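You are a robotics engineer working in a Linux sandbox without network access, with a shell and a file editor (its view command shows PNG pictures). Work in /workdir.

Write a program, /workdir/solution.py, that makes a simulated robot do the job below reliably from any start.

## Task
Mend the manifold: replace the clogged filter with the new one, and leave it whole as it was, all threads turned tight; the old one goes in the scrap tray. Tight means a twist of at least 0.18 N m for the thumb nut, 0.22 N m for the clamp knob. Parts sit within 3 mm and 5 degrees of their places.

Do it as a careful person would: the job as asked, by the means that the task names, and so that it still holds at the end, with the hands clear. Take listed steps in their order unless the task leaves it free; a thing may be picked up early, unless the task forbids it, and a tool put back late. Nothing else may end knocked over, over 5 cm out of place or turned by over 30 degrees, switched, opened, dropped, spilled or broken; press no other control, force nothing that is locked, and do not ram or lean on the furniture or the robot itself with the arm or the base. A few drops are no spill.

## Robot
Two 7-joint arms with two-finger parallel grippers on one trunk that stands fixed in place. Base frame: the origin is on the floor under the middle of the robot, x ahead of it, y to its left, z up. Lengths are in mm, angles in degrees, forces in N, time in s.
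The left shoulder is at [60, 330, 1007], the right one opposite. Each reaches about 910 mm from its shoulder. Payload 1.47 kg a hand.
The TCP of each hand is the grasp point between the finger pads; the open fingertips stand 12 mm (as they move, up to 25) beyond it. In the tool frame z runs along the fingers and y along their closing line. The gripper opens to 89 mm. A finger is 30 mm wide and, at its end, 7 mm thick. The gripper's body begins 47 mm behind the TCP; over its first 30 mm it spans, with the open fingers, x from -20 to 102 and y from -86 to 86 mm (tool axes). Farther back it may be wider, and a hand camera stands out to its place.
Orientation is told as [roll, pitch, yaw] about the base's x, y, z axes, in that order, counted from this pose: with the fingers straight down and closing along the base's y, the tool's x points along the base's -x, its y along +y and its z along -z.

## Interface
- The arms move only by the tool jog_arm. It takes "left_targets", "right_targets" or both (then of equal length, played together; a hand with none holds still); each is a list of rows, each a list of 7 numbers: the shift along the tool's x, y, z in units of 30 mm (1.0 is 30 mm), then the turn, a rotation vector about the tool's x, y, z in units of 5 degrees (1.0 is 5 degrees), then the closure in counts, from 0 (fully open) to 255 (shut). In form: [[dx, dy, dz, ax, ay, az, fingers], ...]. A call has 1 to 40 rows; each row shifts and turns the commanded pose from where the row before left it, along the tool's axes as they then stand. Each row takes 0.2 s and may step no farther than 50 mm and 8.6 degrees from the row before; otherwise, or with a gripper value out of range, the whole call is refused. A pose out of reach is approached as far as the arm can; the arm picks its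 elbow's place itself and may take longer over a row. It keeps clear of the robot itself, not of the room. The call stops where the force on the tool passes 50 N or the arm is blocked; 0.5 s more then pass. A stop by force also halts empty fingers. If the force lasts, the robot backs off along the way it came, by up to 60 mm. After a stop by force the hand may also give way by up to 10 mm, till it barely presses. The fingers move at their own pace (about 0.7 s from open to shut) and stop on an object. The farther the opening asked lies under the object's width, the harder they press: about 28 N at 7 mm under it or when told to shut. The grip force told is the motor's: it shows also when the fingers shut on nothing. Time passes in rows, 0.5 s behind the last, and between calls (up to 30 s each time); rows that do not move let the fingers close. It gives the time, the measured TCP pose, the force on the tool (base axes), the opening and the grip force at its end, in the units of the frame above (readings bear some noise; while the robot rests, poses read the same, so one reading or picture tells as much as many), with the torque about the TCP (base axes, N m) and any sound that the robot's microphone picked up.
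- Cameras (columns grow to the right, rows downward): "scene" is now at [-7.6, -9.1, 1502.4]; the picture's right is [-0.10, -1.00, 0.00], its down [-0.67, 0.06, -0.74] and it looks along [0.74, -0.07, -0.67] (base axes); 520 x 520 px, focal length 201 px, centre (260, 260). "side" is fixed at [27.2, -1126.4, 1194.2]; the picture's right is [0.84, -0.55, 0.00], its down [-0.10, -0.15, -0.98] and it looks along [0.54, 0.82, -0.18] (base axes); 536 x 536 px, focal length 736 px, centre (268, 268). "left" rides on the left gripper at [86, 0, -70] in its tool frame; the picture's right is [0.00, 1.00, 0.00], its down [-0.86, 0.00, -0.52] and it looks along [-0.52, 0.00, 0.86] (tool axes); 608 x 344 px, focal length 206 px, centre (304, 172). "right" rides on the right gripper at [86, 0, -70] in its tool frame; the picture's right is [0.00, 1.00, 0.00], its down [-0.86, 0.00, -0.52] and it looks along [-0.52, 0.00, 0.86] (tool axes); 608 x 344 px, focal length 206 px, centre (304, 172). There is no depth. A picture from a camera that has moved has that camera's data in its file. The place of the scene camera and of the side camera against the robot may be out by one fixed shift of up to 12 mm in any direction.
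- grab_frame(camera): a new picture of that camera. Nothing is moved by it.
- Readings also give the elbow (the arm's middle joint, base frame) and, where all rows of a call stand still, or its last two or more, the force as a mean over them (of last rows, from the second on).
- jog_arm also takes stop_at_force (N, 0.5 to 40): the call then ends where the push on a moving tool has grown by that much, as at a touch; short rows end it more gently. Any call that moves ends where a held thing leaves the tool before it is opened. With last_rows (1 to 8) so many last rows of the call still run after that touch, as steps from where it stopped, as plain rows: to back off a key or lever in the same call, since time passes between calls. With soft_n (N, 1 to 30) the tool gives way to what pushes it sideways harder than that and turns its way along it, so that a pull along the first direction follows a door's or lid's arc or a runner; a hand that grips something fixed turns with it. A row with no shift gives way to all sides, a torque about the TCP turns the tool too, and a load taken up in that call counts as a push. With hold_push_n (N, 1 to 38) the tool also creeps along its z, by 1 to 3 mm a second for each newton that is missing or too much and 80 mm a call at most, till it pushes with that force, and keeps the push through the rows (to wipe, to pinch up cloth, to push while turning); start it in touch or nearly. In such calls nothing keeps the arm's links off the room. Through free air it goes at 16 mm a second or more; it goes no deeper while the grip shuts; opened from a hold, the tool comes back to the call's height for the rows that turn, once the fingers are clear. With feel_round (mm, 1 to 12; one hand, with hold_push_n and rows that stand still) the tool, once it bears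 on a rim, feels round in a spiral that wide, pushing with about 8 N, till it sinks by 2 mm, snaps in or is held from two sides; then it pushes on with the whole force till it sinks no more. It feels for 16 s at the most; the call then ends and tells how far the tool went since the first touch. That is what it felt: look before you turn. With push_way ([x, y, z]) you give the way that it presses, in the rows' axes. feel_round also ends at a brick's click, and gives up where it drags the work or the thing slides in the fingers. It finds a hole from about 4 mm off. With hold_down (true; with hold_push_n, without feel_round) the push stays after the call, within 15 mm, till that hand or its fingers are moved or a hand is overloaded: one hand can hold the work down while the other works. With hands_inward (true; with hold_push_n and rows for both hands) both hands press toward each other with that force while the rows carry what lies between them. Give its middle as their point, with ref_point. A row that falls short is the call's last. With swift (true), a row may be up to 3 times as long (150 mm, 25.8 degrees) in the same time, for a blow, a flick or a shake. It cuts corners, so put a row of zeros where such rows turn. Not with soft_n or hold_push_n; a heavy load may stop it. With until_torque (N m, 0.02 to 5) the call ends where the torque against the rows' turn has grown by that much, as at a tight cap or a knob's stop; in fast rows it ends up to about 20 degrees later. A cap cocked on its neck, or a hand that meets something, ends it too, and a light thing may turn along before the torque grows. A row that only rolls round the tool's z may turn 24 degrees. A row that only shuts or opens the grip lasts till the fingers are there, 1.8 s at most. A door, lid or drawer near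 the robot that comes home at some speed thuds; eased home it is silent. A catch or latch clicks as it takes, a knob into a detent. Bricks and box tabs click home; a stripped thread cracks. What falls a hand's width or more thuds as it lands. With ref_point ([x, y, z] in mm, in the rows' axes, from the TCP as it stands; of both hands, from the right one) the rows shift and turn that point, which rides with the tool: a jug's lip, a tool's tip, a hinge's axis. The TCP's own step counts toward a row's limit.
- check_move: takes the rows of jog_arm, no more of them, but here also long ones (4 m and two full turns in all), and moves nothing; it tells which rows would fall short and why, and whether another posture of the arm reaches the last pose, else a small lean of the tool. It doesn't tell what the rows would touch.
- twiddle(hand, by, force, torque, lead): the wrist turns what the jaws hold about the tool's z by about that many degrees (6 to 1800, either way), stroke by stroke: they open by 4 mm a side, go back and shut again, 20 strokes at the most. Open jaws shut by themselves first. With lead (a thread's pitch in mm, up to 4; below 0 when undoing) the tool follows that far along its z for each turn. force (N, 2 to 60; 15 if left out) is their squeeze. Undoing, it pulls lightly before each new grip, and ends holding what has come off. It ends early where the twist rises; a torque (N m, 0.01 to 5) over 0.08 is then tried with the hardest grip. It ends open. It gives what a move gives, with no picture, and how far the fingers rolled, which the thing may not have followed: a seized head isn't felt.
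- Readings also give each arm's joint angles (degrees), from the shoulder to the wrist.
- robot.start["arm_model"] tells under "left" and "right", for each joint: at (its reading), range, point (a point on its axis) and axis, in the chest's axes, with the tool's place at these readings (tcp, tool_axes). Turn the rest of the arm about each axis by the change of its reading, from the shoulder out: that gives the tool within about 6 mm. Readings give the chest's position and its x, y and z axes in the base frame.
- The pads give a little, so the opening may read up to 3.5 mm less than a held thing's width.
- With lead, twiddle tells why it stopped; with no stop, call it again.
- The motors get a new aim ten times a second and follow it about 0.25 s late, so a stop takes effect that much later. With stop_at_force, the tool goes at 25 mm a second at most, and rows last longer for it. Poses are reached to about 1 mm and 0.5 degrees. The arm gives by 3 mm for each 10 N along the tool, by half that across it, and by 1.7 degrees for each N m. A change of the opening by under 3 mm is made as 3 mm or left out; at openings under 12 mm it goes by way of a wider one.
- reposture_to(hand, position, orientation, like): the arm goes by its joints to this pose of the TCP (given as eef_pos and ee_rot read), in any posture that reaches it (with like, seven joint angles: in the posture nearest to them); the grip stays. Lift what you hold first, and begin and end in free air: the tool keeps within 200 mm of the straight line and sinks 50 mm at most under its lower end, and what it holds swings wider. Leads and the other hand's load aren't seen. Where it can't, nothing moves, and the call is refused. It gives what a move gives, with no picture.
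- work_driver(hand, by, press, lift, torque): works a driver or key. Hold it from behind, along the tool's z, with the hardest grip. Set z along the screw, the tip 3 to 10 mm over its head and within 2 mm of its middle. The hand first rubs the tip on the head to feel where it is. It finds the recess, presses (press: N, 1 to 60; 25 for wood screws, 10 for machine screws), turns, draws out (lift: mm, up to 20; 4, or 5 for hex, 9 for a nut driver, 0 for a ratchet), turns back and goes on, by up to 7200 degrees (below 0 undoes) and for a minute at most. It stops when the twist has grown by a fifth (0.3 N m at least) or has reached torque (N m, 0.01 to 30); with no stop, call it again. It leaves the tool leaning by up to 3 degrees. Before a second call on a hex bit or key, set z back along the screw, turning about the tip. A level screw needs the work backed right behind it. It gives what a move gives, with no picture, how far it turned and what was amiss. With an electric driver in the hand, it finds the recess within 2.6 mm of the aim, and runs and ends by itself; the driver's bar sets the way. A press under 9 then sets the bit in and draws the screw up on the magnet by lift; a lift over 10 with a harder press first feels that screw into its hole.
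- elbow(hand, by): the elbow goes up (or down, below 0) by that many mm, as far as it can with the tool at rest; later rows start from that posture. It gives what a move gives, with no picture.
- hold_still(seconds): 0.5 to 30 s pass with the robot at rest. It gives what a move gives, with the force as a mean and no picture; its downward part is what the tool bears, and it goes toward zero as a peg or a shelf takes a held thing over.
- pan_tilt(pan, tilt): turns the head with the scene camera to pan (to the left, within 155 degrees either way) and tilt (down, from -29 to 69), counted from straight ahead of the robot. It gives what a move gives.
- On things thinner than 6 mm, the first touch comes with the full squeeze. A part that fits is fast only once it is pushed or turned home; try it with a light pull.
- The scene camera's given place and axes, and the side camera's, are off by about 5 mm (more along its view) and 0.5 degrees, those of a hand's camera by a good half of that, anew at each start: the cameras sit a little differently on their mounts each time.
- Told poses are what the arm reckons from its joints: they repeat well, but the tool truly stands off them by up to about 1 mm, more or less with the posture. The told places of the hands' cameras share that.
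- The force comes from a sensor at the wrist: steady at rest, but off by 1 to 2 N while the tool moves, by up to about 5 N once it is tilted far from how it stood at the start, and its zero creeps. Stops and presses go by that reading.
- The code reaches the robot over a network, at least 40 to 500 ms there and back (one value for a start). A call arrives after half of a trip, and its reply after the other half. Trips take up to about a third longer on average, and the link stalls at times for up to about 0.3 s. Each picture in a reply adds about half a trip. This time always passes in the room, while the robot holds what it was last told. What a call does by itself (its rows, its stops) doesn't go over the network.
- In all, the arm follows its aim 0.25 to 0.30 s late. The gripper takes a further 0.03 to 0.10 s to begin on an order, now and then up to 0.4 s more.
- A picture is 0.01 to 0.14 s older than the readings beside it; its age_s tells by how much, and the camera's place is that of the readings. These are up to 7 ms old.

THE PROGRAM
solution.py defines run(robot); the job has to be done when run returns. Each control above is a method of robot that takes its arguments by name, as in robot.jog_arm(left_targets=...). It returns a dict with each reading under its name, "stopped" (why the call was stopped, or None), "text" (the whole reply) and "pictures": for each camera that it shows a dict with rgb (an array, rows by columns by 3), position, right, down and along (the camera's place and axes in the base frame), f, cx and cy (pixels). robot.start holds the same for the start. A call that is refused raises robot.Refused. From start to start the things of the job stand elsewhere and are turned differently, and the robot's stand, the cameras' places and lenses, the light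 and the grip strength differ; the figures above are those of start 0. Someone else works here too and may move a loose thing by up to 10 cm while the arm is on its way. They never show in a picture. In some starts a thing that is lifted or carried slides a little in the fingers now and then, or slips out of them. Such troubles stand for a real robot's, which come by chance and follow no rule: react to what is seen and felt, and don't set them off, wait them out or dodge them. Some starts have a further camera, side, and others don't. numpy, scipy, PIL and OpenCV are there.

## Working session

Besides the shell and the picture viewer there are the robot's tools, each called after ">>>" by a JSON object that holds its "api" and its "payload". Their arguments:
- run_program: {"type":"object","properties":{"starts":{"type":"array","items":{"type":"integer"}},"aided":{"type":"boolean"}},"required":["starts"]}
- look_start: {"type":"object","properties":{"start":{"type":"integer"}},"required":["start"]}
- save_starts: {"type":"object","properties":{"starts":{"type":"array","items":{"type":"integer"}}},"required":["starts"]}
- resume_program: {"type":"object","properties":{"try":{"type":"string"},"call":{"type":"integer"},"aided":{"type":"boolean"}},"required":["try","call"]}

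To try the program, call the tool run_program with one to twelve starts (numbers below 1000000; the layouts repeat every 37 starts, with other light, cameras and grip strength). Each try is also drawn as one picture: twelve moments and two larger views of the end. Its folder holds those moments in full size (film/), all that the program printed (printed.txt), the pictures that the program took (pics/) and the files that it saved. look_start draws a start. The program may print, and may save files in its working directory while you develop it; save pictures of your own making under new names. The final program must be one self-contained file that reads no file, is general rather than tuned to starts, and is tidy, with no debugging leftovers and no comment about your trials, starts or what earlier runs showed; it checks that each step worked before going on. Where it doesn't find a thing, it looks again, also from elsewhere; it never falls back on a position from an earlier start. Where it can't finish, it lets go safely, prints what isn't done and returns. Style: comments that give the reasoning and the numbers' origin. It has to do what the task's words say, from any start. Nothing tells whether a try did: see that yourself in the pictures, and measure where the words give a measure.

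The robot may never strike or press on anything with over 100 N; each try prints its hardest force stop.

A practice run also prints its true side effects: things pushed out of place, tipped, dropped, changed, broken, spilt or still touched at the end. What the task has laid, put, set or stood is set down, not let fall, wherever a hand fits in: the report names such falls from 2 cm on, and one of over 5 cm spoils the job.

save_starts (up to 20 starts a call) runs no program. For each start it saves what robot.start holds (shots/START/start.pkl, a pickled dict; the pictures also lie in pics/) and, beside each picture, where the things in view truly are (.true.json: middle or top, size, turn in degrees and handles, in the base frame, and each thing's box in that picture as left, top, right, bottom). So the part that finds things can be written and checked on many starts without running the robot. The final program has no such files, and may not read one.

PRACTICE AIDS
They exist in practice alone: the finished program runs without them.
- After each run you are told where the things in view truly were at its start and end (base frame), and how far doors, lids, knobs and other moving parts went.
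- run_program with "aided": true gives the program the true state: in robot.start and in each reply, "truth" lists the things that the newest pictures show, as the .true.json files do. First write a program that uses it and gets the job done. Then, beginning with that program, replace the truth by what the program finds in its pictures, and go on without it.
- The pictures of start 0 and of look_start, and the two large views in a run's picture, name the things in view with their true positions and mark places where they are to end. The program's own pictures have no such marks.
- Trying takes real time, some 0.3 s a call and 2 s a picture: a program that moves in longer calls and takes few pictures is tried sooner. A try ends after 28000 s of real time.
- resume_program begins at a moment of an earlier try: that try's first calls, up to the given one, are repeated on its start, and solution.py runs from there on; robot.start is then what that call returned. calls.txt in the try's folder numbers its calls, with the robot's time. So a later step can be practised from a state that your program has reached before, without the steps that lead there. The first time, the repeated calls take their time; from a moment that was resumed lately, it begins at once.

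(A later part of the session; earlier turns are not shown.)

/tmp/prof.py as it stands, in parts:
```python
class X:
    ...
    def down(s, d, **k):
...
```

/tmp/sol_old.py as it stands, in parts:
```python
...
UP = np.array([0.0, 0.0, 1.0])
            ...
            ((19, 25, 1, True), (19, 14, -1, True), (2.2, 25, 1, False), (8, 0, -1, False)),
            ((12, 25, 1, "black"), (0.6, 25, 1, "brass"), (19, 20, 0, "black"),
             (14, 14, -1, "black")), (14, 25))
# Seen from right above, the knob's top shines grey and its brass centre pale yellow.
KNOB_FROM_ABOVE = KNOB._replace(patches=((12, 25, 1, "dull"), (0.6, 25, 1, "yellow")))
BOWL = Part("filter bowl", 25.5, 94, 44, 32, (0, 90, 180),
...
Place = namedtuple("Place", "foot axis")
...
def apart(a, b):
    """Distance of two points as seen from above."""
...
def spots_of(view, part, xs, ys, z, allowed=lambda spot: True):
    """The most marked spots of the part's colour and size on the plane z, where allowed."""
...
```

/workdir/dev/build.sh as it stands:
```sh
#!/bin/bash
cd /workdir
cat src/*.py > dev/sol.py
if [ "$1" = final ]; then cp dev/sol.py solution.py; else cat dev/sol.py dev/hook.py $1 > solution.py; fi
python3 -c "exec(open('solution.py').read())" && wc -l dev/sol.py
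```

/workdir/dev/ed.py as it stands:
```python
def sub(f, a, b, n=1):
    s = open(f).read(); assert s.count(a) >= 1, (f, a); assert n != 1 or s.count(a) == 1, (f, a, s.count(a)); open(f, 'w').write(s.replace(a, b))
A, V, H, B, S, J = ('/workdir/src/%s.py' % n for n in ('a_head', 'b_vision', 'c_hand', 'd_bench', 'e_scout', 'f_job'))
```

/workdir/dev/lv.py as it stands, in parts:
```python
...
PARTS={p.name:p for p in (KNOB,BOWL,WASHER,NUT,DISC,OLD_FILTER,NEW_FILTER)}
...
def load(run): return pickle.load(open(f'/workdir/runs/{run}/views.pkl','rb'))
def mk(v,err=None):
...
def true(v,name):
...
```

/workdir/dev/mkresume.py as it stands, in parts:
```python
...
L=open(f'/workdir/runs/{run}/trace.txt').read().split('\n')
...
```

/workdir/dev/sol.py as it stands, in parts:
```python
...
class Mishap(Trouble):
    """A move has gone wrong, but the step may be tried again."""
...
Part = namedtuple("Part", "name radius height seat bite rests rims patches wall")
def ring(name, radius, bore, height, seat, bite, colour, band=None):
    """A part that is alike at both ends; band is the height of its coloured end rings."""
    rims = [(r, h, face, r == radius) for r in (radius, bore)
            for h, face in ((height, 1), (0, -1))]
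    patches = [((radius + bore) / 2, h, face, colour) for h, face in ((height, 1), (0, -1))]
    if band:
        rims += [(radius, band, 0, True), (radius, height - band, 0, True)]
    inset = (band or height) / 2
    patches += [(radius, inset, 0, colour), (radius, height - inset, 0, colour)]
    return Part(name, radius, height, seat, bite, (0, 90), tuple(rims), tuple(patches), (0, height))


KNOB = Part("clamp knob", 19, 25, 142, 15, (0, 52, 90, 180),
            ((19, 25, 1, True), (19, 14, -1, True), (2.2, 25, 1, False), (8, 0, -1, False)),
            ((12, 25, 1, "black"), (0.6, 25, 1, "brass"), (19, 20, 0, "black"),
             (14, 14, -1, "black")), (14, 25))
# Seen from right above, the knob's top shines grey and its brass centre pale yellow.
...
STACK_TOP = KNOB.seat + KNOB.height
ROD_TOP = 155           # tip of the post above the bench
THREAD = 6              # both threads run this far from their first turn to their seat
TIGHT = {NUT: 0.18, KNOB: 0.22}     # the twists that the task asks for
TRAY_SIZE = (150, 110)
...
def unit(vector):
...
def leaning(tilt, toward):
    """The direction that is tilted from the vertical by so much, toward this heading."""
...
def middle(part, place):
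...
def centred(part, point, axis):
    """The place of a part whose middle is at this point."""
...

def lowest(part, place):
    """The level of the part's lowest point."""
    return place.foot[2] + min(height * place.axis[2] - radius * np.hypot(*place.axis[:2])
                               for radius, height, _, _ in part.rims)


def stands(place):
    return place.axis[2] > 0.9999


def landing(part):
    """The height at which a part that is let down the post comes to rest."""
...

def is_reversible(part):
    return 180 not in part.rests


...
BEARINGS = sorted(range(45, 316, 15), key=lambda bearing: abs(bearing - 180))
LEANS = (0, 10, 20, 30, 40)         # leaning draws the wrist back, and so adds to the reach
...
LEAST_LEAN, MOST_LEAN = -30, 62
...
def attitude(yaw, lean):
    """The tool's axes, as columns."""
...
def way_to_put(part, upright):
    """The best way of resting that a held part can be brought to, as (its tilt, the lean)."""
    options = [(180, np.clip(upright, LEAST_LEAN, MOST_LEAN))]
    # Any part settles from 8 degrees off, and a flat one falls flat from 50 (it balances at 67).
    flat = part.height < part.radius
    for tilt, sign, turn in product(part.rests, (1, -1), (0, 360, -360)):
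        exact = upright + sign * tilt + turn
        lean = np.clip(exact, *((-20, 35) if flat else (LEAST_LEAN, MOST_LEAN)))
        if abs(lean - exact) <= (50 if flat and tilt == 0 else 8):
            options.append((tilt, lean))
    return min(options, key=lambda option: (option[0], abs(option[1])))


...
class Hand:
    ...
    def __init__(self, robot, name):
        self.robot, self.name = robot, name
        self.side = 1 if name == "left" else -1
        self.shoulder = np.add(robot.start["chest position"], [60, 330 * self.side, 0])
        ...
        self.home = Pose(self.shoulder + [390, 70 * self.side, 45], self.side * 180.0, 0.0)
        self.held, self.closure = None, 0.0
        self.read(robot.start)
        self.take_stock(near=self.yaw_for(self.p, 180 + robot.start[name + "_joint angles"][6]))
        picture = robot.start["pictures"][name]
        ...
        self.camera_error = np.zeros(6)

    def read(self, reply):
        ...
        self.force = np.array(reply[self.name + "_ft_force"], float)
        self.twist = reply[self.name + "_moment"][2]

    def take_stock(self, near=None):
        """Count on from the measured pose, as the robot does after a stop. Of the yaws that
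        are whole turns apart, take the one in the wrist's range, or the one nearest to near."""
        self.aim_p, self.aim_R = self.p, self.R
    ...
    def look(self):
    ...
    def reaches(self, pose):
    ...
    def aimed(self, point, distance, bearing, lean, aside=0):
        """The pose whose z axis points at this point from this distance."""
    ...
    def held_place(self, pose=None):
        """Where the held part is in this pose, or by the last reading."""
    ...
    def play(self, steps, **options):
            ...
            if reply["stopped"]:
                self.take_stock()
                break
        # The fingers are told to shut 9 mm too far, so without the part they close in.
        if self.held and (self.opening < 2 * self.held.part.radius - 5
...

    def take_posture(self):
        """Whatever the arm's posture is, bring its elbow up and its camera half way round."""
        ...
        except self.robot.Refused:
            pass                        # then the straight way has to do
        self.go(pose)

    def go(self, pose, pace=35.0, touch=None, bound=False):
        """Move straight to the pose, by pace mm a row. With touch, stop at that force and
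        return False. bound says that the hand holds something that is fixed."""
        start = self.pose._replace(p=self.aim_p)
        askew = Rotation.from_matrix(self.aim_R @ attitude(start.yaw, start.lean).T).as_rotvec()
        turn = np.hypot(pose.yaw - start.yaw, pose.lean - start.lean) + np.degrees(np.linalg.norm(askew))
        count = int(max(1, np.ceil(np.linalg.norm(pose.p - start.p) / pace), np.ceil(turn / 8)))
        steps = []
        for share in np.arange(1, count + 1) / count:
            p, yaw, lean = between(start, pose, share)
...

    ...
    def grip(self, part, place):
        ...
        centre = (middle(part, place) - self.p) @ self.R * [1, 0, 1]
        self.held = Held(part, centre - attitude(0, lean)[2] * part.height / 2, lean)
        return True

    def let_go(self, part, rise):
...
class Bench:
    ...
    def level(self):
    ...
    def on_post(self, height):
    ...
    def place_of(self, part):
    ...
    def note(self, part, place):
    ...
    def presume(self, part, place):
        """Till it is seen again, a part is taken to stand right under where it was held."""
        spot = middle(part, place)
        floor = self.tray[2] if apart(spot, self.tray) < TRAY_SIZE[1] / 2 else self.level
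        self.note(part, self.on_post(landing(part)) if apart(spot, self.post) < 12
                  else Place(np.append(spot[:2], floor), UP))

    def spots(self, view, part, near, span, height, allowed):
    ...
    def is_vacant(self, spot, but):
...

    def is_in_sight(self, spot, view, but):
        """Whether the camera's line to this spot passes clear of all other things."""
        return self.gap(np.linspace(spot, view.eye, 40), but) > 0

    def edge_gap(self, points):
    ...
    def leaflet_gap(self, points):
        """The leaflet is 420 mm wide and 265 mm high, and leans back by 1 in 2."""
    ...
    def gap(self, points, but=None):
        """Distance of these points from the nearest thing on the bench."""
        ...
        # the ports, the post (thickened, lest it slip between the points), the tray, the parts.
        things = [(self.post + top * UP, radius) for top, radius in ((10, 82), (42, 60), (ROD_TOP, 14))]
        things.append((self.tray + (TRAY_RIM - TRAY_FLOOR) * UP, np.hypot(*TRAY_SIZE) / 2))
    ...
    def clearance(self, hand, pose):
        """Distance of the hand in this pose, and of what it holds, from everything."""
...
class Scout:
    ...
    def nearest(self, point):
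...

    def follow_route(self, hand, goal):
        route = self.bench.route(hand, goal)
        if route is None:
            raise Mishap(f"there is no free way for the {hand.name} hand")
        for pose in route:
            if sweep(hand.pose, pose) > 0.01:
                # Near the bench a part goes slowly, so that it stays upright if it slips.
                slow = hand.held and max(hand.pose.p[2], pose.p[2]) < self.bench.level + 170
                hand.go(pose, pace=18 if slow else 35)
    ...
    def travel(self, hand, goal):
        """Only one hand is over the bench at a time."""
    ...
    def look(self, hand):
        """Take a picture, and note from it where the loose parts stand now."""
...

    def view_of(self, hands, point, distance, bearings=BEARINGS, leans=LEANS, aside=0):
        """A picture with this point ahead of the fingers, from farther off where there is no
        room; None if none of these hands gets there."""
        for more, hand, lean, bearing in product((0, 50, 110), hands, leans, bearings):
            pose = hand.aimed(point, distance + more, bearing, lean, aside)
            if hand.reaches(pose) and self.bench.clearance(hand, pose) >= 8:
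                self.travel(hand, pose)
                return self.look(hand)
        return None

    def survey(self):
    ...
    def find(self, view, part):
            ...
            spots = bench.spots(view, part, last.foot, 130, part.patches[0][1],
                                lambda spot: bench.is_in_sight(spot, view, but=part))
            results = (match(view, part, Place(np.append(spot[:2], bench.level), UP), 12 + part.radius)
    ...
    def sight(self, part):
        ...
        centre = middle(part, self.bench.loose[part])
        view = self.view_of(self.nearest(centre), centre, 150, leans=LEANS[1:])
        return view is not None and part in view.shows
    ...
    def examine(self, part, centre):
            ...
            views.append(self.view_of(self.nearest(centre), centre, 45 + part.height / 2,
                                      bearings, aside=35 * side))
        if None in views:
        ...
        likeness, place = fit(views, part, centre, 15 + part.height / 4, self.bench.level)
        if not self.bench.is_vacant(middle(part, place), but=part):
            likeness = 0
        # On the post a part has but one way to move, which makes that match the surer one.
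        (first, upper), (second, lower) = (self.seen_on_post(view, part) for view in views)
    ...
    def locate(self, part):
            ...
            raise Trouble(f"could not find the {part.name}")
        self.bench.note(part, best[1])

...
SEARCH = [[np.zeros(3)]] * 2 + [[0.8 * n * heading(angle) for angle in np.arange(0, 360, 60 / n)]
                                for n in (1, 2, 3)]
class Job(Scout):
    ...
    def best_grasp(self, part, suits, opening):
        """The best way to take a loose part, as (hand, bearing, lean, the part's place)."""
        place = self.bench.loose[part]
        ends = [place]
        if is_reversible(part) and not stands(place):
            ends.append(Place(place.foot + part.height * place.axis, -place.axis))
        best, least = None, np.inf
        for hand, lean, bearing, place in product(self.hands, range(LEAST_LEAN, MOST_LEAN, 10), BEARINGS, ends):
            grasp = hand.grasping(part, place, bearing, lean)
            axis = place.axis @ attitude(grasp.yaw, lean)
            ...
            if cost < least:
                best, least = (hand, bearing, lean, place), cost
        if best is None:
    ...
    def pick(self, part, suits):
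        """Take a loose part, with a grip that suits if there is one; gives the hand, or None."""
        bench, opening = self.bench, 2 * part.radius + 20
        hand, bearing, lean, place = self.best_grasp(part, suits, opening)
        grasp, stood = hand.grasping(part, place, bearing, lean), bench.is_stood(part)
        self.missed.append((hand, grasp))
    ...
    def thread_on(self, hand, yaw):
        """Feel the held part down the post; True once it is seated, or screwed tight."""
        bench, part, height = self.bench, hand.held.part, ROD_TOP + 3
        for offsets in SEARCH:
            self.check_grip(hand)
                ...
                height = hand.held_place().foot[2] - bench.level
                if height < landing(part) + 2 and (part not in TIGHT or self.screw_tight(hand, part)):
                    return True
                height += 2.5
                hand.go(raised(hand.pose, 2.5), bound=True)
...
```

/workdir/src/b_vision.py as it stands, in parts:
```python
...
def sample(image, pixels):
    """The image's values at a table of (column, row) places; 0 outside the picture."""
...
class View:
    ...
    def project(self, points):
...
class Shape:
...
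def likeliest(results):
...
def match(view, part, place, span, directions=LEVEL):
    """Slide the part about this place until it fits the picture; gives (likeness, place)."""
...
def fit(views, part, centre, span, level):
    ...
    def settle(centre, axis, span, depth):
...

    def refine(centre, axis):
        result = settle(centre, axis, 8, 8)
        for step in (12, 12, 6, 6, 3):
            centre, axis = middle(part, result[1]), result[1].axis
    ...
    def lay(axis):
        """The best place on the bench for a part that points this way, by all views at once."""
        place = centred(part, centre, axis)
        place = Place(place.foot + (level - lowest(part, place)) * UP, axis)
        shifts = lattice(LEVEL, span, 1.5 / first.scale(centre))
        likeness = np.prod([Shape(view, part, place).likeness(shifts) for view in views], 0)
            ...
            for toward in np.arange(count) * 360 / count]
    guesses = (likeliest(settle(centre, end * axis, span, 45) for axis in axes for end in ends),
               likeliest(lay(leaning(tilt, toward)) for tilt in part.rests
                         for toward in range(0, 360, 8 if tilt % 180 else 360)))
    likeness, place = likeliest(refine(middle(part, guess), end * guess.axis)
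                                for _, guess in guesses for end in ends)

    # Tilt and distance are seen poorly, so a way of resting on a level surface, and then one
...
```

View /workdir/dev/m.png

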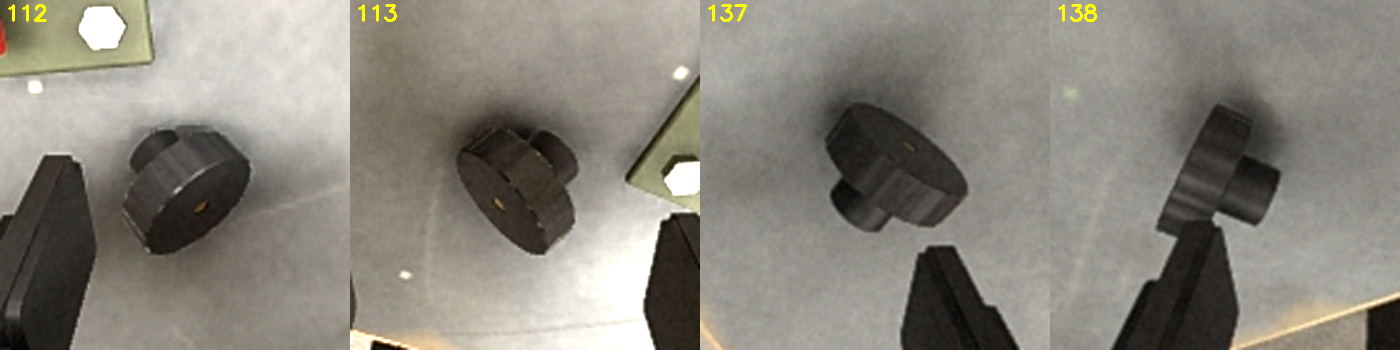

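```bash
cd /workdir; python3 - <<'E'
exec(open('/workdir/dev/lv.py').read())
for run,i,h in (('058_start50',112,135),('058_start50',137,35),('058_start52',24,140)):
    V=load(run)
    vs=[mk(V[i]),mk(V[i+1])]; t=next(true(u,'clamp knob') for u in V[i+1::-1] if true(u,'clamp knob')); c=np.array(t['centre'])
    ax=leaning(t['tilt'],h)
    for v in vs:
        pl=match(v,KNOB,centred(KNOB,c,ax),2)[1]; top=pl.foot+25*ax; u,w=np.round(v.project(top)).astype(int)
        log=np.log(v.rgb+0.1); red,blue=log[...,0]-log[...,1],log[...,2]-log[...,1]
        k=np.unravel_index((-blue[w-3:w+4,u-3:u+4]).argmax(),(7,7))
        print('cos %.2f'%(unit(v.eye-top)@ax),'at: red %.2f blue %.2f'%(red[w,u],blue[w,u]),'peak off',np.array(k)-3,'red %.2f blue %.2f'%(red[w-3+k[0],u-3+k[1]],blue[w-3+k[0],u-3+k[1]]),'yellow %.2f'%sample(v.colours['yellow'],v.project(top[None,None]))[0,0])
E
```

```text
cos 0.39 at: red 0.18 blue -0.30 peak off [2 0] red 0.22 blue -0.31 yellow 1.00
cos 0.33 at: red 0.14 blue -0.23 peak off [ 1 -1] red 0.15 blue -0.27 yellow 1.00
cos 0.26 at: red 0.10 blue -0.13 peak off [-1  0] red 0.11 blue -0.15 yellow 0.38
cos -0.04 at: red 0.06 blue -0.04 peak off [-2  1] red 0.03 blue -0.05 yellow 0.00
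cos 0.09 at: red 0.51 blue -0.14 peak off [3 1] red 0.61 blue -0.21 yellow 0.18
cos 0.63 at: red 0.36 blue -0.56 peak off [-1  1] red 0.38 blue -0.58 yellow 1.00
```

```bash
cd /workdir; cat > /tmp/e.py <<'E'
exec(open('/workdir/dev/ed.py').read())
sub(A,'''(0.6, 25, 1, "brass"), (19''','''(0.6, 25, 1, "yellow"), (19''')
sub(A,'''# Seen from right above, the knob's top shines grey and its brass centre pale yellow.
''','''# Seen from right above, the knob's black top shines grey.
''')
E
python3 /tmp/e.py; dev/build.sh; python3 dev/t_fit.py 058_start50 058_start52 2>&1 | grep knob; cat > dev/t_survey.py <<'E'
exec(open('/workdir/dev/lv.py').read())
import glob,os
old={}; exec(open('/tmp/sol_old.py').read(),old)
xs, ys = np.arange(350, 1000, 3.0), np.arange(-650, 650, 3.0)
out=[]
for f in sorted(glob.glob('/workdir/runs/05[0-8]*/views.pkl')):
    V=pickle.load(open(f,'rb'))
    if len(V)<5 or not V[0]['stack'] or not V[0]['stack'][0].startswith('survey'): continue
    post=V[-1]['post']; vs=[mk(v) for v in V[:2]]; row=[]
    for K in (old['KNOB'],KNOB):
        rs=[match(v,K,Place(np.append(s[:2],882.),UP),20) for v in vs for s in spots_of(v,K,xs,ys,907)]
        row+=[max([r[0] for r in rs if apart(r[1].foot,post)<15]+[0]),max([r[0] for r in rs if apart(r[1].foot,post)>=15]+[0])]
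    out.append(row)
out=np.array(out); print(len(out)); print('true min',out[:,[0,2]].min(0),'false max',out[:,[1,3]].max(0),'least margin',(out[:,[0,2]]-out[:,[1,3]]).min(0))
E
python3 dev/t_survey.py
```

```text
1530 dev/sol.py
058_start50 112 clamp knob tilt 52  | 0.83 err  0.5 tilt  52 (2.0s) | 0.83 err  0.5 tilt  52 (3.8s)
058_start50 118 clamp knob tilt 90  | 0.77 err  1.3 tilt  90 (1.8s) | 0.82 err  1.9 tilt  90 (3.6s)
058_start50 137 clamp knob tilt 90  | 0.73 err 13.7 tilt  90 (1.9s) | 0.73 err 13.7 tilt  90 (3.3s)
058_start52 24 clamp knob tilt 53  | 0.46 err 12.8 tilt  56 (1.5s) | 0.71 err  1.3 tilt  52 (2.9s)
23
true min [0.64 0.84] false max [0.58 0.58] least margin [0.09 0.26]
```

```bash
cd /workdir; cat > /tmp/e.py <<'E'
exec(open('/workdir/dev/ed.py').read())
sub(A,'''def lowest(part, place):''','''def turned_over(part, place):
    """The place with the part's ends changed round and its widest stretch where it was."""
    return Place(place.foot + sum(part.wall) * place.axis, -place.axis)


def lowest(part, place):''')
sub(V,'''    def refine(centre, axis):
        result = settle(centre, axis, 8, 8)
''','''    def refine(guess):
        result = settle(middle(part, guess), guess.axis, 8, 8)
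''')
sub(V,'''    guesses = (likeliest(settle(centre, end * axis, span, 45) for axis in axes for end in ends),
               likeliest(lay(leaning(tilt, toward)) for tilt in part.rests
                         for toward in range(0, 360, 8 if tilt % 180 else 360)))
    likeness, place = likeliest(refine(middle(part, guess), end * guess.axis)
                                for _, guess in guesses for end in ends)
''','''    guesses = [likeliest(settle(centre, end * axis, span, 45) for axis in axes for end in ends)[1],
               likeliest(lay(leaning(tilt, toward)) for tilt in part.rests
                         for toward in range(0, 360, 8 if tilt % 180 else 360))[1]]
    guesses += [turned_over(part, guess) for guess in guesses if not is_reversible(part)]
    likeness, place = likeliest(refine(guess) for guess in guesses)
''')
sub(J,"ends.append(Place(place.foot + part.height * place.axis, -place.axis))","ends.append(turned_over(part, place))")
E
python3 /tmp/e.py; dev/build.sh; python3 dev/t_fit.py 058_start50 058_start52 058_start53 058_start58 058_start54 2>&1 | grep -E "knob|bow"
```

```text
1535 dev/sol.py
058_start50 112 clamp knob tilt 52  | 0.83 err  0.5 tilt  52 (1.9s) | 0.83 err  0.5 tilt  52 (3.5s)
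058_start50 118 clamp knob tilt 90  | 0.77 err  1.3 tilt  90 (1.7s) | 0.82 err  1.9 tilt  90 (3.5s)
058_start50 137 clamp knob tilt 90  | 0.73 err 13.7 tilt  90 (1.9s) | 0.77 err 13.7 tilt  90 (3.6s)
058_start52 24 clamp knob tilt 53  | 0.46 err 12.8 tilt  56 (1.7s) | 0.71 err  1.3 tilt  52 (3.3s)
058_start53 20 clamp knob tilt 180  | 0.81 err  1.2 tilt 180 (1.7s) | 0.81 err  1.2 tilt 180 (3.2s)
058_start53 26 clamp knob tilt 90  | 0.78 err  0.7 tilt  90 (1.6s) | 0.78 err  0.7 tilt  90 (3.0s)
058_start58 16 clamp knob tilt 180  | 0.79 err  1.0 tilt 180 (1.7s) | 0.79 err  1.0 tilt 180 (3.4s)
058_start58 22 clamp knob tilt 52  | 0.91 err  0.9 tilt  52 (1.7s) | 0.91 err  1.0 tilt  52 (3.3s)
058_start58 24 clamp knob tilt 52  | 0.87 err  0.8 tilt  52 (1.7s) | 0.88 err  0.9 tilt  52 (3.4s)
058_start58 26 clamp knob tilt 52  | 0.89 err  0.8 tilt  52 (1.8s) | 0.89 err  0.8 tilt  52 (3.4s)
058_start54 27 filter bow tilt 0  | 0.80 err  0.3 tilt   0 (3.8s) | 0.80 err  0.3 tilt   0 (6.2s)
```

```bash
cd /workdir; cat > /tmp/e.py <<'E'
exec(open('/workdir/dev/ed.py').read())
sub(A,'''(14, 14, -1, "black")), (14, 25))''','''(14, 14, -1, "black"), (8, 3, 0, "black")), (14, 25))''')
E
python3 /tmp/e.py; dev/build.sh; python3 dev/t_fit.py 058_start50 058_start52 058_start53 058_start58 2>&1 | grep -E "knob|bow" | cut -c1-40,75-; python3 dev/t_survey.py; cat dev/t_meas.py | head -30
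```

```text
1535 dev/sol.py
058_start50 112 clamp knob tilt 52  | 0. err  0.5 tilt  52 (4.2s)
058_start50 118 clamp knob tilt 90  | 0. err  1.9 tilt  90 (4.4s)
058_start50 137 clamp knob tilt 90  | 0. err  1.3 tilt  90 (4.1s)
058_start52 24 clamp knob tilt 53  | 0.5err  1.3 tilt  52 (3.9s)
058_start53 20 clamp knob tilt 180  | 0. err  1.1 tilt 180 (3.9s)
058_start53 26 clamp knob tilt 90  | 0.7err  0.7 tilt  90 (4.1s)
058_start58 16 clamp knob tilt 180  | 0. err  1.0 tilt 180 (3.9s)
058_start58 22 clamp knob tilt 52  | 0.9err  1.0 tilt  52 (3.7s)
058_start58 24 clamp knob tilt 52  | 0.8err  0.9 tilt  52 (3.6s)
058_start58 26 clamp knob tilt 52  | 0.8err  0.8 tilt  52 (3.8s)
23
true min [0.64 0.84] false max [0.58 0.58] least margin [0.09 0.26]
exec(open('/workdir/dev/lv.py').read())
t0=time.time();n=0
for d in sys.argv[1:]:
    V=load(d); out=[]
    for i,(v,w) in enumerate(zip(V,V[1:])):
        if v['stack'] and v['stack'][-1].startswith('measure') and w['stack']==v['stack'] and v['matches'] and w['matches']:
            p=PARTS[v['stack'][-1].split(':')[1]]; m1,m2=v['matches'][0],w['matches'][0]; last=Place(*m1[1]); t=true(w,p.name)
            l,pl=fit([mk(w),mk(v)],p,middle(p,last),8,last.foot[2]); n+=1
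            out.append(f"{p.name.split()[1][:4]} t{t['tilt']} {m1[4]:.2f} {m2[4]:.2f} d{apart(m1[5][0],m2[5][0]):.1f} fit {l:.2f} {'' if stands(pl) else pl.axis}")
    print(d[-2:],' | '.join(out))
print(n,time.time()-t0)
```

```bash
cd /workdir; grep -c "screw_tight = False" runs/0[345]*/trace.txt | grep -v ":0"; echo; grep -c "screw_tight = True" runs/0[345]*/trace.txt | awk -F: '{s+=$2} END {print s}'; python3 dev/t_meas.py 053_start37 053_start38 053_start40 053_start41 053_start44| tr '|' '\n' | grep knob
```

```text
runs/058_start56/trace.txt:241

26
 knob t0 0.82 0.80 d1.1 fit 0.83 
 knob t0 0.88 0.74 d0.3 fit 0.84 
 knob t0 0.57 0.82 d0.3 fit 0.79 
 knob t0 0.93 0.81 d0.1 fit 0.88 
 knob t0 0.68 0.94 d0.3 fit 0.84 
```

```bash
cd /workdir; cat > dev/t_rematch.py <<'E'
exec(open('/workdir/dev/lv.py').read())
import glob,collections
name=sys.argv[1]; p=PARTS[name]; R=collections.defaultdict(list)
for f in sorted(glob.glob('/workdir/runs/05[0-3]*/views.pkl')):
    for i,v in enumerate(pickle.load(open(f,'rb'))):
        ms=[m for m in v['matches'] if m[0]==name and not v['stack'][-1].startswith(('calib','survey'))]
        if not ms: continue
        w=mk(v); t=true(v,name)
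        for m in ms:
            r=match(w,p,Place(*m[1]),m[2],m[3])
            ok=t is not None and np.linalg.norm(middle(p,r[1])-t['centre'])<6
            R[(v['stack'][-1].split(':')[0],ok)].append((m[4],r[0],f[-22:-10],i))
for k,a in sorted(R.items()):
    x=np.array([r[:2] for r in a]); q=[0,5,50] if k[1] else [50,95,100]
    print(k,len(a),'old',np.percentile(x[:,0],q),'new',np.percentile(x[:,1],q), (min if k[1] else max)(a,key=lambda r:r[1])[2:])
E
python3 dev/t_rematch.py "clamp knob"
```

```text
('check_grip', np.False_) 172 old [0.28 0.41 0.61] new [0.33 0.47 0.83] ('/053_start44', 46)
('check_grip', np.True_) 254 old [0.   0.27 0.71] new [0.03 0.36 0.88] ('/053_start48', 60)
('examine', np.True_) 8 old [0.58 0.62 0.77] new [0.74 0.75 0.86] ('/053_start39', 18)
('lift', np.True_) 22 old [0.82 0.83 0.87] new [0.82 0.83 0.87] ('/053_start38', 73)
('measure', np.False_) 149 old [0.24 0.39 0.45] new [0.26 0.43 0.48] ('/053_start47', 37)
('measure', np.True_) 132 old [0.   0.14 0.69] new [0.   0.21 0.76] ('/053_start47', 37)
('park', np.False_) 61 old [0.28 0.4  0.74] new [0.28 0.43 0.86] ('/053_start44', 30)
('park', np.True_) 44 old [0.11 0.19 0.65] new [0.11 0.28 0.73] ('/053_start40', 22)
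('put_in_tray', np.False_) 12 old [0.   0.39 0.46] new [0.   0.36 0.42] ('/053_start48', 35)
('put_in_tray', np.True_) 2 old [0.6  0.61 0.7 ] new [0.76 0.77 0.79] ('/053_start45', 34)
('put_on_post', np.False_) 25 old [0.26 0.39 0.44] new [0.28 0.4  0.42] ('/053_start46', 65)
('put_on_post', np.True_) 68 old [0.21 0.33 0.7 ] new [0.23 0.4  0.89] ('/053_start46', 65)
('sight', np.False_) 41 old [0.18 0.43 0.46] new [0.21 0.45 0.5 ] ('/053_start39', 42)
('sight', np.True_) 71 old [0.   0.4  0.67] new [0.05 0.45 0.83] ('/053_start41', 63)
```

```bash
cd /workdir; grep -E "TRUTH clamp|view(30|46) clamp|view(30|46) (left|right)" runs/053_start44/trace.txt | awk '{$1=$1};1' | cut -c1-150
cat > /tmp/e.py <<'E'
exec(open('/workdir/dev/ed.py').read())
# --- wrist flip
sub(H,'''        self.held, self.closure = None, 0.0
''','''        self.held, self.closure = None, 0.0
        self.cramped = False            # whether the arm has got into a posture of short reach
''')
sub(H,'''        self.twist = reply[self.name + "_moment"][2]
''','''        self.twist = reply[self.name + "_moment"][2]
        # A steep lean can turn the wrist over: joint 5 swings round and joint 6 bends back.
        joints = reply[self.name + "_joint angles"]
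        self.cramped |= joints[5] < 0 and abs(joints[4]) > 90
''')
sub(H,'''            pass                        # then the straight way has to do
        self.go(pose)
''','''            pass                        # then the straight way has to do
        self.cramped = False
        self.go(pose)
''')
sub(H,'''                self.take_stock()
                raise Mishap(f"the {self.name} arm fell short of a pose")''','''                self.take_stock()
                self.cramped = True
                raise Mishap(f"the {self.name} arm fell short of a pose")''')
sub(S,'''    def follow_route(self, hand, goal):
        route = self.bench.route(hand, goal)
''','''    def follow_route(self, hand, goal):
        if hand.cramped and not hand.held:
            # Back away as far as the arm still goes, and unwind it high above the bench.
            for pose in self.bench.route(hand, hand.pose._replace(p=hand.home.p)) or []:
                hand.go(pose, bound=True)
            hand.take_posture()
        route = self.bench.route(hand, goal)
''')
# --- plausibility and line of sight
sub(B,'''    def is_in_sight(self, spot, view, but):
        """Whether the camera's line to this spot passes clear of all other things."""
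        return self.gap(np.linspace(spot, view.eye, 40), but) > 0
''','''    def could_lie(self, part, place):
        """Whether a loose part can be here: not in another's place, nor sunk into the bench or
        the manifold's block (63 mm square), nor up in the air, by more than pictures err."""
        centre, low = middle(part, place), lowest(part, place) - self.level
        under = np.append(centre[:2], self.level + low)
        return (self.is_vacant(centre, but=part) and self.leaflet_gap(centre) > 0
                and low > BLOCK_TOP * (apart(centre, self.post) < 48) - 7
                and (low < 7 or self.gap(under[None], but=part) < part.radius))

    def is_in_sight(self, spot, eye, but, over=0):
        """Whether the line to this spot clears all other things that are over this height."""
        line = np.linspace(spot, eye, 40)
        return self.gap(line[line[:, 2] > self.level + over], but) > 0
''')
sub(B,"((10, 82), (42, 60), (ROD_TOP, 14))]","((10, 82), (BLOCK_TOP, 60), (ROD_TOP, 14))]")
sub(A,'''ROD_TOP = 155           # tip of the post above the bench
''','''ROD_TOP = 155           # tip of the post above the bench
BLOCK_TOP = 42          # top of the block that the post stands on
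''')
sub(S,"bench.is_in_sight(spot, view, but=part))","bench.is_in_sight(spot, view.eye, but=part))")
sub(S,'''    def view_of(self, hands, point, distance, bearings=BEARINGS, leans=LEANS, aside=0):
        """A picture with this point ahead of the fingers, from farther off where there is no
        room; None if none of these hands gets there."""
        for more, hand, lean, bearing in product((0, 50, 110), hands, leans, bearings):
            pose = hand.aimed(point, distance + more, bearing, lean, aside)
            if hand.reaches(pose) and self.bench.clearance(hand, pose) >= 8:
                self.travel(hand, pose)
                return self.look(hand)
        return None
''','''    def view_of(self, hands, point, distance, bearings=BEARINGS, leans=LEANS, aside=0, part=None):
        """A picture with this point ahead of the fingers, from farther off where there is no
        room; None if none of these hands gets there. If a part is to be seen there, then
        from where no tall thing hides it, if that can be."""
        bench = self.bench
        for wanted, more, hand, lean, bearing in product((part, None), (0, 50, 110), hands, leans, bearings):
            pose = hand.aimed(point, distance + more, bearing, lean, aside)
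            eye = pose.p + attitude(pose.yaw, lean) @ hand.camera_at
            if (hand.reaches(pose) and bench.clearance(hand, pose) >= 8
                    and (wanted is None or bench.is_in_sight(point, eye, but=part, over=BLOCK_TOP))):
                self.travel(hand, pose)
                return self.look(hand)
        return None
''')
sub(S,"view = self.view_of(self.nearest(centre), centre, 150, leans=LEANS[1:])","view = self.view_of(self.nearest(centre), centre, 150, leans=LEANS[1:], part=part)")
sub(S,'''                                      bearings, aside=35 * side))''','''                                      bearings, aside=35 * side, part=part))''')
sub(S,'''        if not self.bench.is_vacant(middle(part, place), but=part):
            likeness = 0
''','''        likeness *= self.bench.could_lie(part, place)
''')
sub(S,'''        self.bench.note(part, best[1])''','''        self.bench.note(part, self.bench.likelier_end(part, best[1]))''')
# --- which end is which
sub(B,'''        """Till it is seen again, a part is taken to stand right under where it was held."""
        spot = middle(part, place)
        floor = self.tray[2] if apart(spot, self.tray) < TRAY_SIZE[1] / 2 else self.level
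        self.note(part, self.on_post(landing(part)) if apart(spot, self.post) < 12
                  else Place(np.append(spot[:2], floor), UP))
''','''        """Till it is seen again, a part is taken to be right under where it was held, and to
        stand unless it was tilted by over 60 degrees."""
        spot = middle(part, place)
        floor = self.tray[2] if apart(spot, self.tray) < TRAY_SIZE[1] / 2 else self.level
        place = centred(part, spot, UP if place.axis[2] > 0.5 else place.axis)
        self.note(part, self.on_post(landing(part)) if apart(spot, self.post) < 12
                  else laid_on(floor, part, place))

    def likelier_end(self, part, place):
        """Pictures don't tell a ring's ends apart. Its top is taken to point as it did last;
        failing that, the way it has toppled; and failing that, up."""
        last = self.place_of(part)
        toppled = unit((middle(part, place) - middle(part, last)) * [1, 1, 0] + 0.01 * UP)
        if is_reversible(part) and place.axis @ (last.axis + 0.5 * toppled + 0.2 * UP) < 0:
            return turned_over(part, place)
        return place
''')
sub(A,'''def stands(place):''','''def laid_on(level, part, place):
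    """The place, raised or lowered till the part touches this level."""
    return Place(place.foot + (level - lowest(part, place)) * UP, place.axis)


def stands(place):''')
sub(V,'''        place = centred(part, centre, axis)
        place = Place(place.foot + (level - lowest(part, place)) * UP, axis)
''','''        place = laid_on(level, part, centred(part, centre, axis))
''')
sub(J,'''(hand, bearing, lean, the part's place)."""
        place = self.bench.loose[part]
        ends = [place]
        if is_reversible(part) and not stands(place):
            ends.append(turned_over(part, place))
        best, least = None, np.inf
        for hand, lean, bearing, place in product(self.hands, range(LEAST_LEAN, MOST_LEAN, 10), BEARINGS, ends):
''','''(hand, bearing, lean)."""
        place, best, least = self.bench.loose[part], None, np.inf
        for hand, lean, bearing in product(self.hands, range(LEAST_LEAN, MOST_LEAN, 10), BEARINGS):
''')
sub(J,"best, least = (hand, bearing, lean, place), cost","best, least = (hand, bearing, lean), cost")
sub(J,'''        bench, opening = self.bench, 2 * part.radius + 20
        hand, bearing, lean, place = self.best_grasp(part, suits, opening)
''','''        bench, place, opening = self.bench, self.bench.loose[part], 2 * part.radius + 20
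        hand, bearing, lean = self.best_grasp(part, suits, opening)
''')
sub(H,'''    # Any part settles from 8 degrees off, and a flat one falls flat from 50 (it balances at 67).
''','''    # Any part settles from 8 degrees off, and a flat one falls flat from 50 (it balances at 67);
    # it is let go at a small lean, lest the fingers' corners keep it high off the bench.
''')
sub(H,'''        lean = np.clip(exact, *((-20, 35) if flat else (LEAST_LEAN, MOST_LEAN)))
        if abs(lean - exact) <= (50 if flat and tilt == 0 else 8):
''','''        falls_flat = flat and tilt == 0
        lean = np.clip(exact, -20 if flat else LEAST_LEAN, 35 if falls_flat else MOST_LEAN)
        if abs(lean - exact) <= (50 if falls_flat else 8):
''')
sub(J,'''        bench, part, height = self.bench, hand.held.part, ROD_TOP + 3
        for offsets in SEARCH:''','''        bench, part, height, starts = self.bench, hand.held.part, ROD_TOP + 3, 0
        for offsets in SEARCH:''')
sub(J,'''                if height < landing(part) + 2 and (part not in TIGHT or self.screw_tight(hand, part)):
                    return True
''','''                if height < landing(part) + 2:
                    if part not in TIGHT or self.screw_tight(hand, part):
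                        return True
                    if (starts := starts + 1) == 3:
                        # Only one end of the nut takes the thread, so it must be upside down.
                        if is_reversible(part):
                            hand.hold(part, turned_over(part, hand.held_place()))
                        return False
''')
sub(H,'''            return False
        # Closing has centred the part between the fingers and laid it along them.
        lean =''','''            return False
        self.hold(part, place)
        return True

    def hold(self, part, place):
        """Note a part as held; closing has centred it between the fingers and laid it along them."""
        lean =''')
sub(H,'''part.height / 2, lean)
        return True
''','''part.height / 2, lean)
''')
E
python3 /tmp/e.py; dev/build.sh
```

```text
13.3 #6 TRUTH clamp knob [690.0, -100.0, 894.0] tilt 0
189.8 #93 TRUTH clamp knob [690.0, -100.0, 905.0] tilt 0
191.9 #95 TRUTH clamp knob [690.0, -100.0, 921.0] tilt 0
197.8 #99 TRUTH clamp knob [640.0, -250.0, 792.0] tilt 0
206.8 #104 TRUTH clamp knob [640.0, -251.0, 752.0] tilt 0
459.8 #232 view30 right
592.9 #300 view46 right
928.8 #466 TRUTH clamp knob [639.0, -250.0, 753.0] tilt 1
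932.1 #468 TRUTH clamp knob [640.0, -251.0, 793.0] tilt 1
941.5 #472 TRUTH clamp knob [690.0, -100.0, 923.0] tilt 1
1080.1 #538 TRUTH clamp knob [690.0, -100.0, 894.0] tilt 0
1582 dev/sol.py
```

```bash
cd /workdir; cat > /tmp/e.py <<'E'
exec(open('/workdir/dev/ed.py').read())
sub(A,"    return Part(name, radius, height, seat, bite, (0, 90), tuple(rims), tuple(patches), (0, height))",
"    return Part(name, radius, height, seat, bite, (0, 90, 180), tuple(rims), tuple(patches), (0, height))")
sub(A,'''def is_reversible(part):
    return 180 not in part.rests''','''def is_ring(part):
    return part.wall == (0, part.height)''')
for f in (V,B,J): sub(f,"is_reversible","is_ring",0)
sub(H,"falls_flat = flat and tilt == 0","falls_flat = flat and tilt != 90")
E
python3 /tmp/e.py; dev/build.sh
python3 - <<'E'
s=open('/workdir/dev/mkresume.py').read()
s=s.replace("call=int(re.search(r'#(\\d+)',L[i])[1]); T={}","""import os
if os.environ.get('AT'): i=max(j for j,l in enumerate(L) if l and int(re.search(r'#(\\d+)',l)[1])<=int(os.environ['AT']))+1
call=int(os.environ.get('AT') or re.search(r'#(\\d+)',L[i])[1]); T={}""")
open('/workdir/dev/mkresume.py','w').write(s)
E
AT=525 python3 dev/mkresume.py 058_start56 9; grep -A3 "^    T = " /tmp/extra.py | head -2 | cut -c1-400
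```

```text
1582 dev/sol.py
1582 dev/sol.py
call 525   891.5 #526   > measure(right,thumb nut,180,0)
    T = {'bowl seal': [690.0, -150.0, 782.0], 'new filter': [691.0, -150.0, 818.0], 'filter bowl': [641.0, 0.0, 787.0], 'fiber washer': [731.0, -300.0, 742.0], 'clamp knob': [639.0, -300.0, 752.0], 'scrap': [639.0, 157.0, 744.0], 'scrap tray': [639.0, 157.0, 755.0], 'leaflet': [977.0, -91.0, 873.0], 'end disc': [690.0, -150.0, 851.0], 'thumb nut': [563.0, -255.0, 745.0], 'clogged filter': [639.0, 
    for p in (*COVERS, OLD_FILTER, NEW_FILTER):
```

>>> {"api": "resume_program", "payload": {"try": "058_start56", "call": 525, "aided": true}}

```text
start 56: the program ran to its end; ended at 1529 s after 350 calls; force stops 0; side effects: none; picture: runs/061_start56/film.png
truly, at the start (base frame, mm): bowl seal middle [690.0, -150.0, 782.0], turned -90.0 degrees; new filter middle [873.0, -347.0, 770.0], turned -64.0 degrees; filter bowl middle [690.0, -150.0, 831.0], turned -90.0 degrees; fiber washer middle [690.0, -150.0, 880.0], turned -90.0 degrees; clamp knob middle [690.0, -150.0, 894.0], turned -90.0 degrees; scrap top [639.0, 157.0, 744.0], turned -106.0 degrees
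truly, at the end (base frame, mm): bowl seal middle [690.0, -150.0, 782.0], turned -90.0 degrees; new filter middle [690.0, -150.0, 818.0], turned -38.0 degrees; filter bowl middle [689.0, -150.0, 831.0], turned -105.0 degrees; fiber washer middle [690.0, -150.0, 880.0], turned -75.0 degrees; clamp knob middle [690.0, -150.0, 894.0], turned -71.0 degrees; clogged filter middle [639.0, 153.0, 774.0], turned -81.0 degrees; scrap top [639.0, 157.0, 744.0], turned -106.0 degrees; scrap tray middle [639.0, 157.0, 755.0], turned -106.0 degrees
t 1529.0 calls 873 views 52 cpu 17
```

```bash
cd /workdir; grep -E "> (bring|locate|thread_on|take_off|pick|put_on_post|park)|< (best_grasp|free_spot|locate|thread_on|put_on_post|park|screw_tight)|! |TRUTH thumb|STOP|SOUND" runs/061_start56/trace.txt | awk '{$1=$1};1' | cut -c1-150 | head -60
```

```text
0.0 #525 > bring(thumb nut,fn,fn)
891.6 #527 TRUTH thumb nut [563.0, -255.0, 745.0] tilt 180
891.6 #527 > pick(thumb nut,fn)
891.6 #527 < best_grasp = (right,180,0)
909.8 #539 TRUTH thumb nut [563.0, -256.0, 746.0] tilt 180
912.5 #541 TRUTH thumb nut [563.0, -255.0, 785.0] tilt 180
912.5 #541 > put_on_post(right)
921.2 #544 > thread_on(right,-28.95)
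921.2 #545 TRUTH thumb nut [691.0, -151.0, 916.0] tilt 180
948.5 #555 < screw_tight = False
949.6 #557 TRUTH thumb nut [690.0, -150.0, 867.0] tilt 179
973.7 #566 < screw_tight = False
974.8 #568 TRUTH thumb nut [691.0, -150.0, 867.0] tilt 180
998.9 #577 < screw_tight = False
998.9 #577 < thread_on = False
998.9 #578 TRUTH thumb nut [690.0, -149.0, 864.0] tilt 179
1001.7 #580 TRUTH thumb nut [690.0, -150.0, 908.0] tilt 179
1001.7 #580 < put_on_post = False
1001.7 #580 > park(right,fn)
1001.7 #580 < free_spot = ([629.81 -378.94 740.03],([630.10 -378.96 767.45],-184.90,0.10))
1013.0 #587 TRUTH thumb nut [629.0, -380.0, 781.0] tilt 179
1019.7 #592 < park = False
1019.7 #592 > locate(thumb nut)
1029.8 #600 < locate = None loose middle [631.18 -379.10 745.53] axis [-0.00 -0.00 -1.00]
1029.8 #600 > pick(thumb nut,fn)
1029.8 #600 < best_grasp = (right,180,-20)
1042.2 #606 TRUTH thumb nut [630.0, -380.0, 746.0] tilt 180
1044.9 #608 TRUTH thumb nut [626.0, -380.0, 783.0] tilt 180
1044.9 #608 > park(right,fn)
1044.9 #608 < free_spot = ([629.81 -388.94 740.03],([607.76 -386.66 764.94],-185.90,62.00))
1048.5 #610 TRUTH thumb nut [630.0, -390.0, 798.0] tilt 99
1056.6 #615 TRUTH thumb nut [627.0, -391.0, 753.0] tilt 90
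1056.6 #615 < park = False
1056.6 #615 > locate(thumb nut)
1069.7 #625 < locate = None loose middle [627.63 -390.94 752.80] axis [0.98 -0.14 -0.13]
1069.7 #625 > pick(thumb nut,fn)
1069.7 #625 < best_grasp = (right,180,-20)
1087.8 #635 TRUTH thumb nut [626.0, -391.0, 793.0] tilt 90
1087.8 #635 > park(right,fn)
1087.8 #635 < free_spot = ([639.81 -388.94 740.03],([631.24 -388.07 769.00],-185.79,35.00))
1090.4 #637 TRUTH thumb nut [639.0, -391.0, 794.0] tilt 35
1099.1 #642 TRUTH thumb nut [635.0, -389.0, 745.0] tilt 0
1099.1 #642 < park = True
1101.0 #644 > pick(thumb nut,fn)
1101.0 #644 < best_grasp = (right,180,0)
1119.6 #656 TRUTH thumb nut [635.0, -390.0, 746.0] tilt 1
1122.4 #658 TRUTH thumb nut [635.0, -390.0, 786.0] tilt 1
1122.4 #658 > put_on_post(right)
1133.7 #663 > thread_on(right,-28.95)
1133.7 #664 TRUTH thumb nut [691.0, -150.0, 915.0] tilt 0
1261.0 #729 < screw_tight = True
1261.0 #729 < thread_on = True
1263.9 #732 TRUTH thumb nut [690.0, -150.0, 859.0] tilt 0
1263.9 #732 < put_on_post = True
1263.9 #732 > bring(filter bowl,fn,fn)
1271.9 #735 > pick(filter bowl,fn)
1271.9 #735 < best_grasp = (right,180,0)
1300.0 #751 > put_on_post(right)
1305.6 #754 > thread_on(right,-163.95)
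1324.2 #758 < thread_on = True
```

```bash
cd /workdir; python3 dev/mkresume.py 058_start58 2
```

```text
1582 dev/sol.py
call 180   308.4 #180 > bring(fiber washer,fn,None)
```

>>> {"api": "resume_program", "payload": {"try": "058_start58", "call": 180, "aided": true}}

```text
start 58: the program ran to its end; ended at 1387 s after 638 calls; force stops 0; side effects: none; picture: runs/062_start58/film.png
truly, at the start (base frame, mm): bowl seal middle [640.0, -150.0, 782.0], turned -90.0 degrees; new filter middle [649.0, -503.0, 770.0], turned -178.0 degrees; filter bowl middle [640.0, -150.0, 831.0], turned -90.0 degrees; fiber washer middle [640.0, -150.0, 880.0], turned -90.0 degrees; clamp knob middle [640.0, -150.0, 894.0], turned -90.0 degrees; scrap top [637.0, 176.0, 744.0], turned -74.0 degrees; scrap tray middle [637.0, 176.0, 755.0], turned -74.0 degrees
truly, at the end (base frame, mm): bowl seal middle [640.0, -150.0, 782.0], turned -90.0 degrees; new filter middle [641.0, -150.0, 818.0], turned -146.0 degrees; filter bowl middle [640.0, -150.0, 831.0], turned -98.0 degrees; fiber washer middle [640.0, -150.0, 880.0], turned -76.0 degrees; clamp knob middle [640.0, -150.0, 894.0], turned 134.0 degrees; clogged filter middle [635.0, 168.0, 774.0], turned -96.0 degrees; scrap top [637.0, 176.0, 744.0], turned -74.0 degrees; scrap tray middle [637.0, 176.0, 755.0], turned -74.0 degrees
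Note: the right arm fell short of a pose.
Note: the filter bowl slipped from the fingers.
Note: could not stand the filter bowl on the bench.
t 1387.4 calls 816 views 92 cpu 43
```

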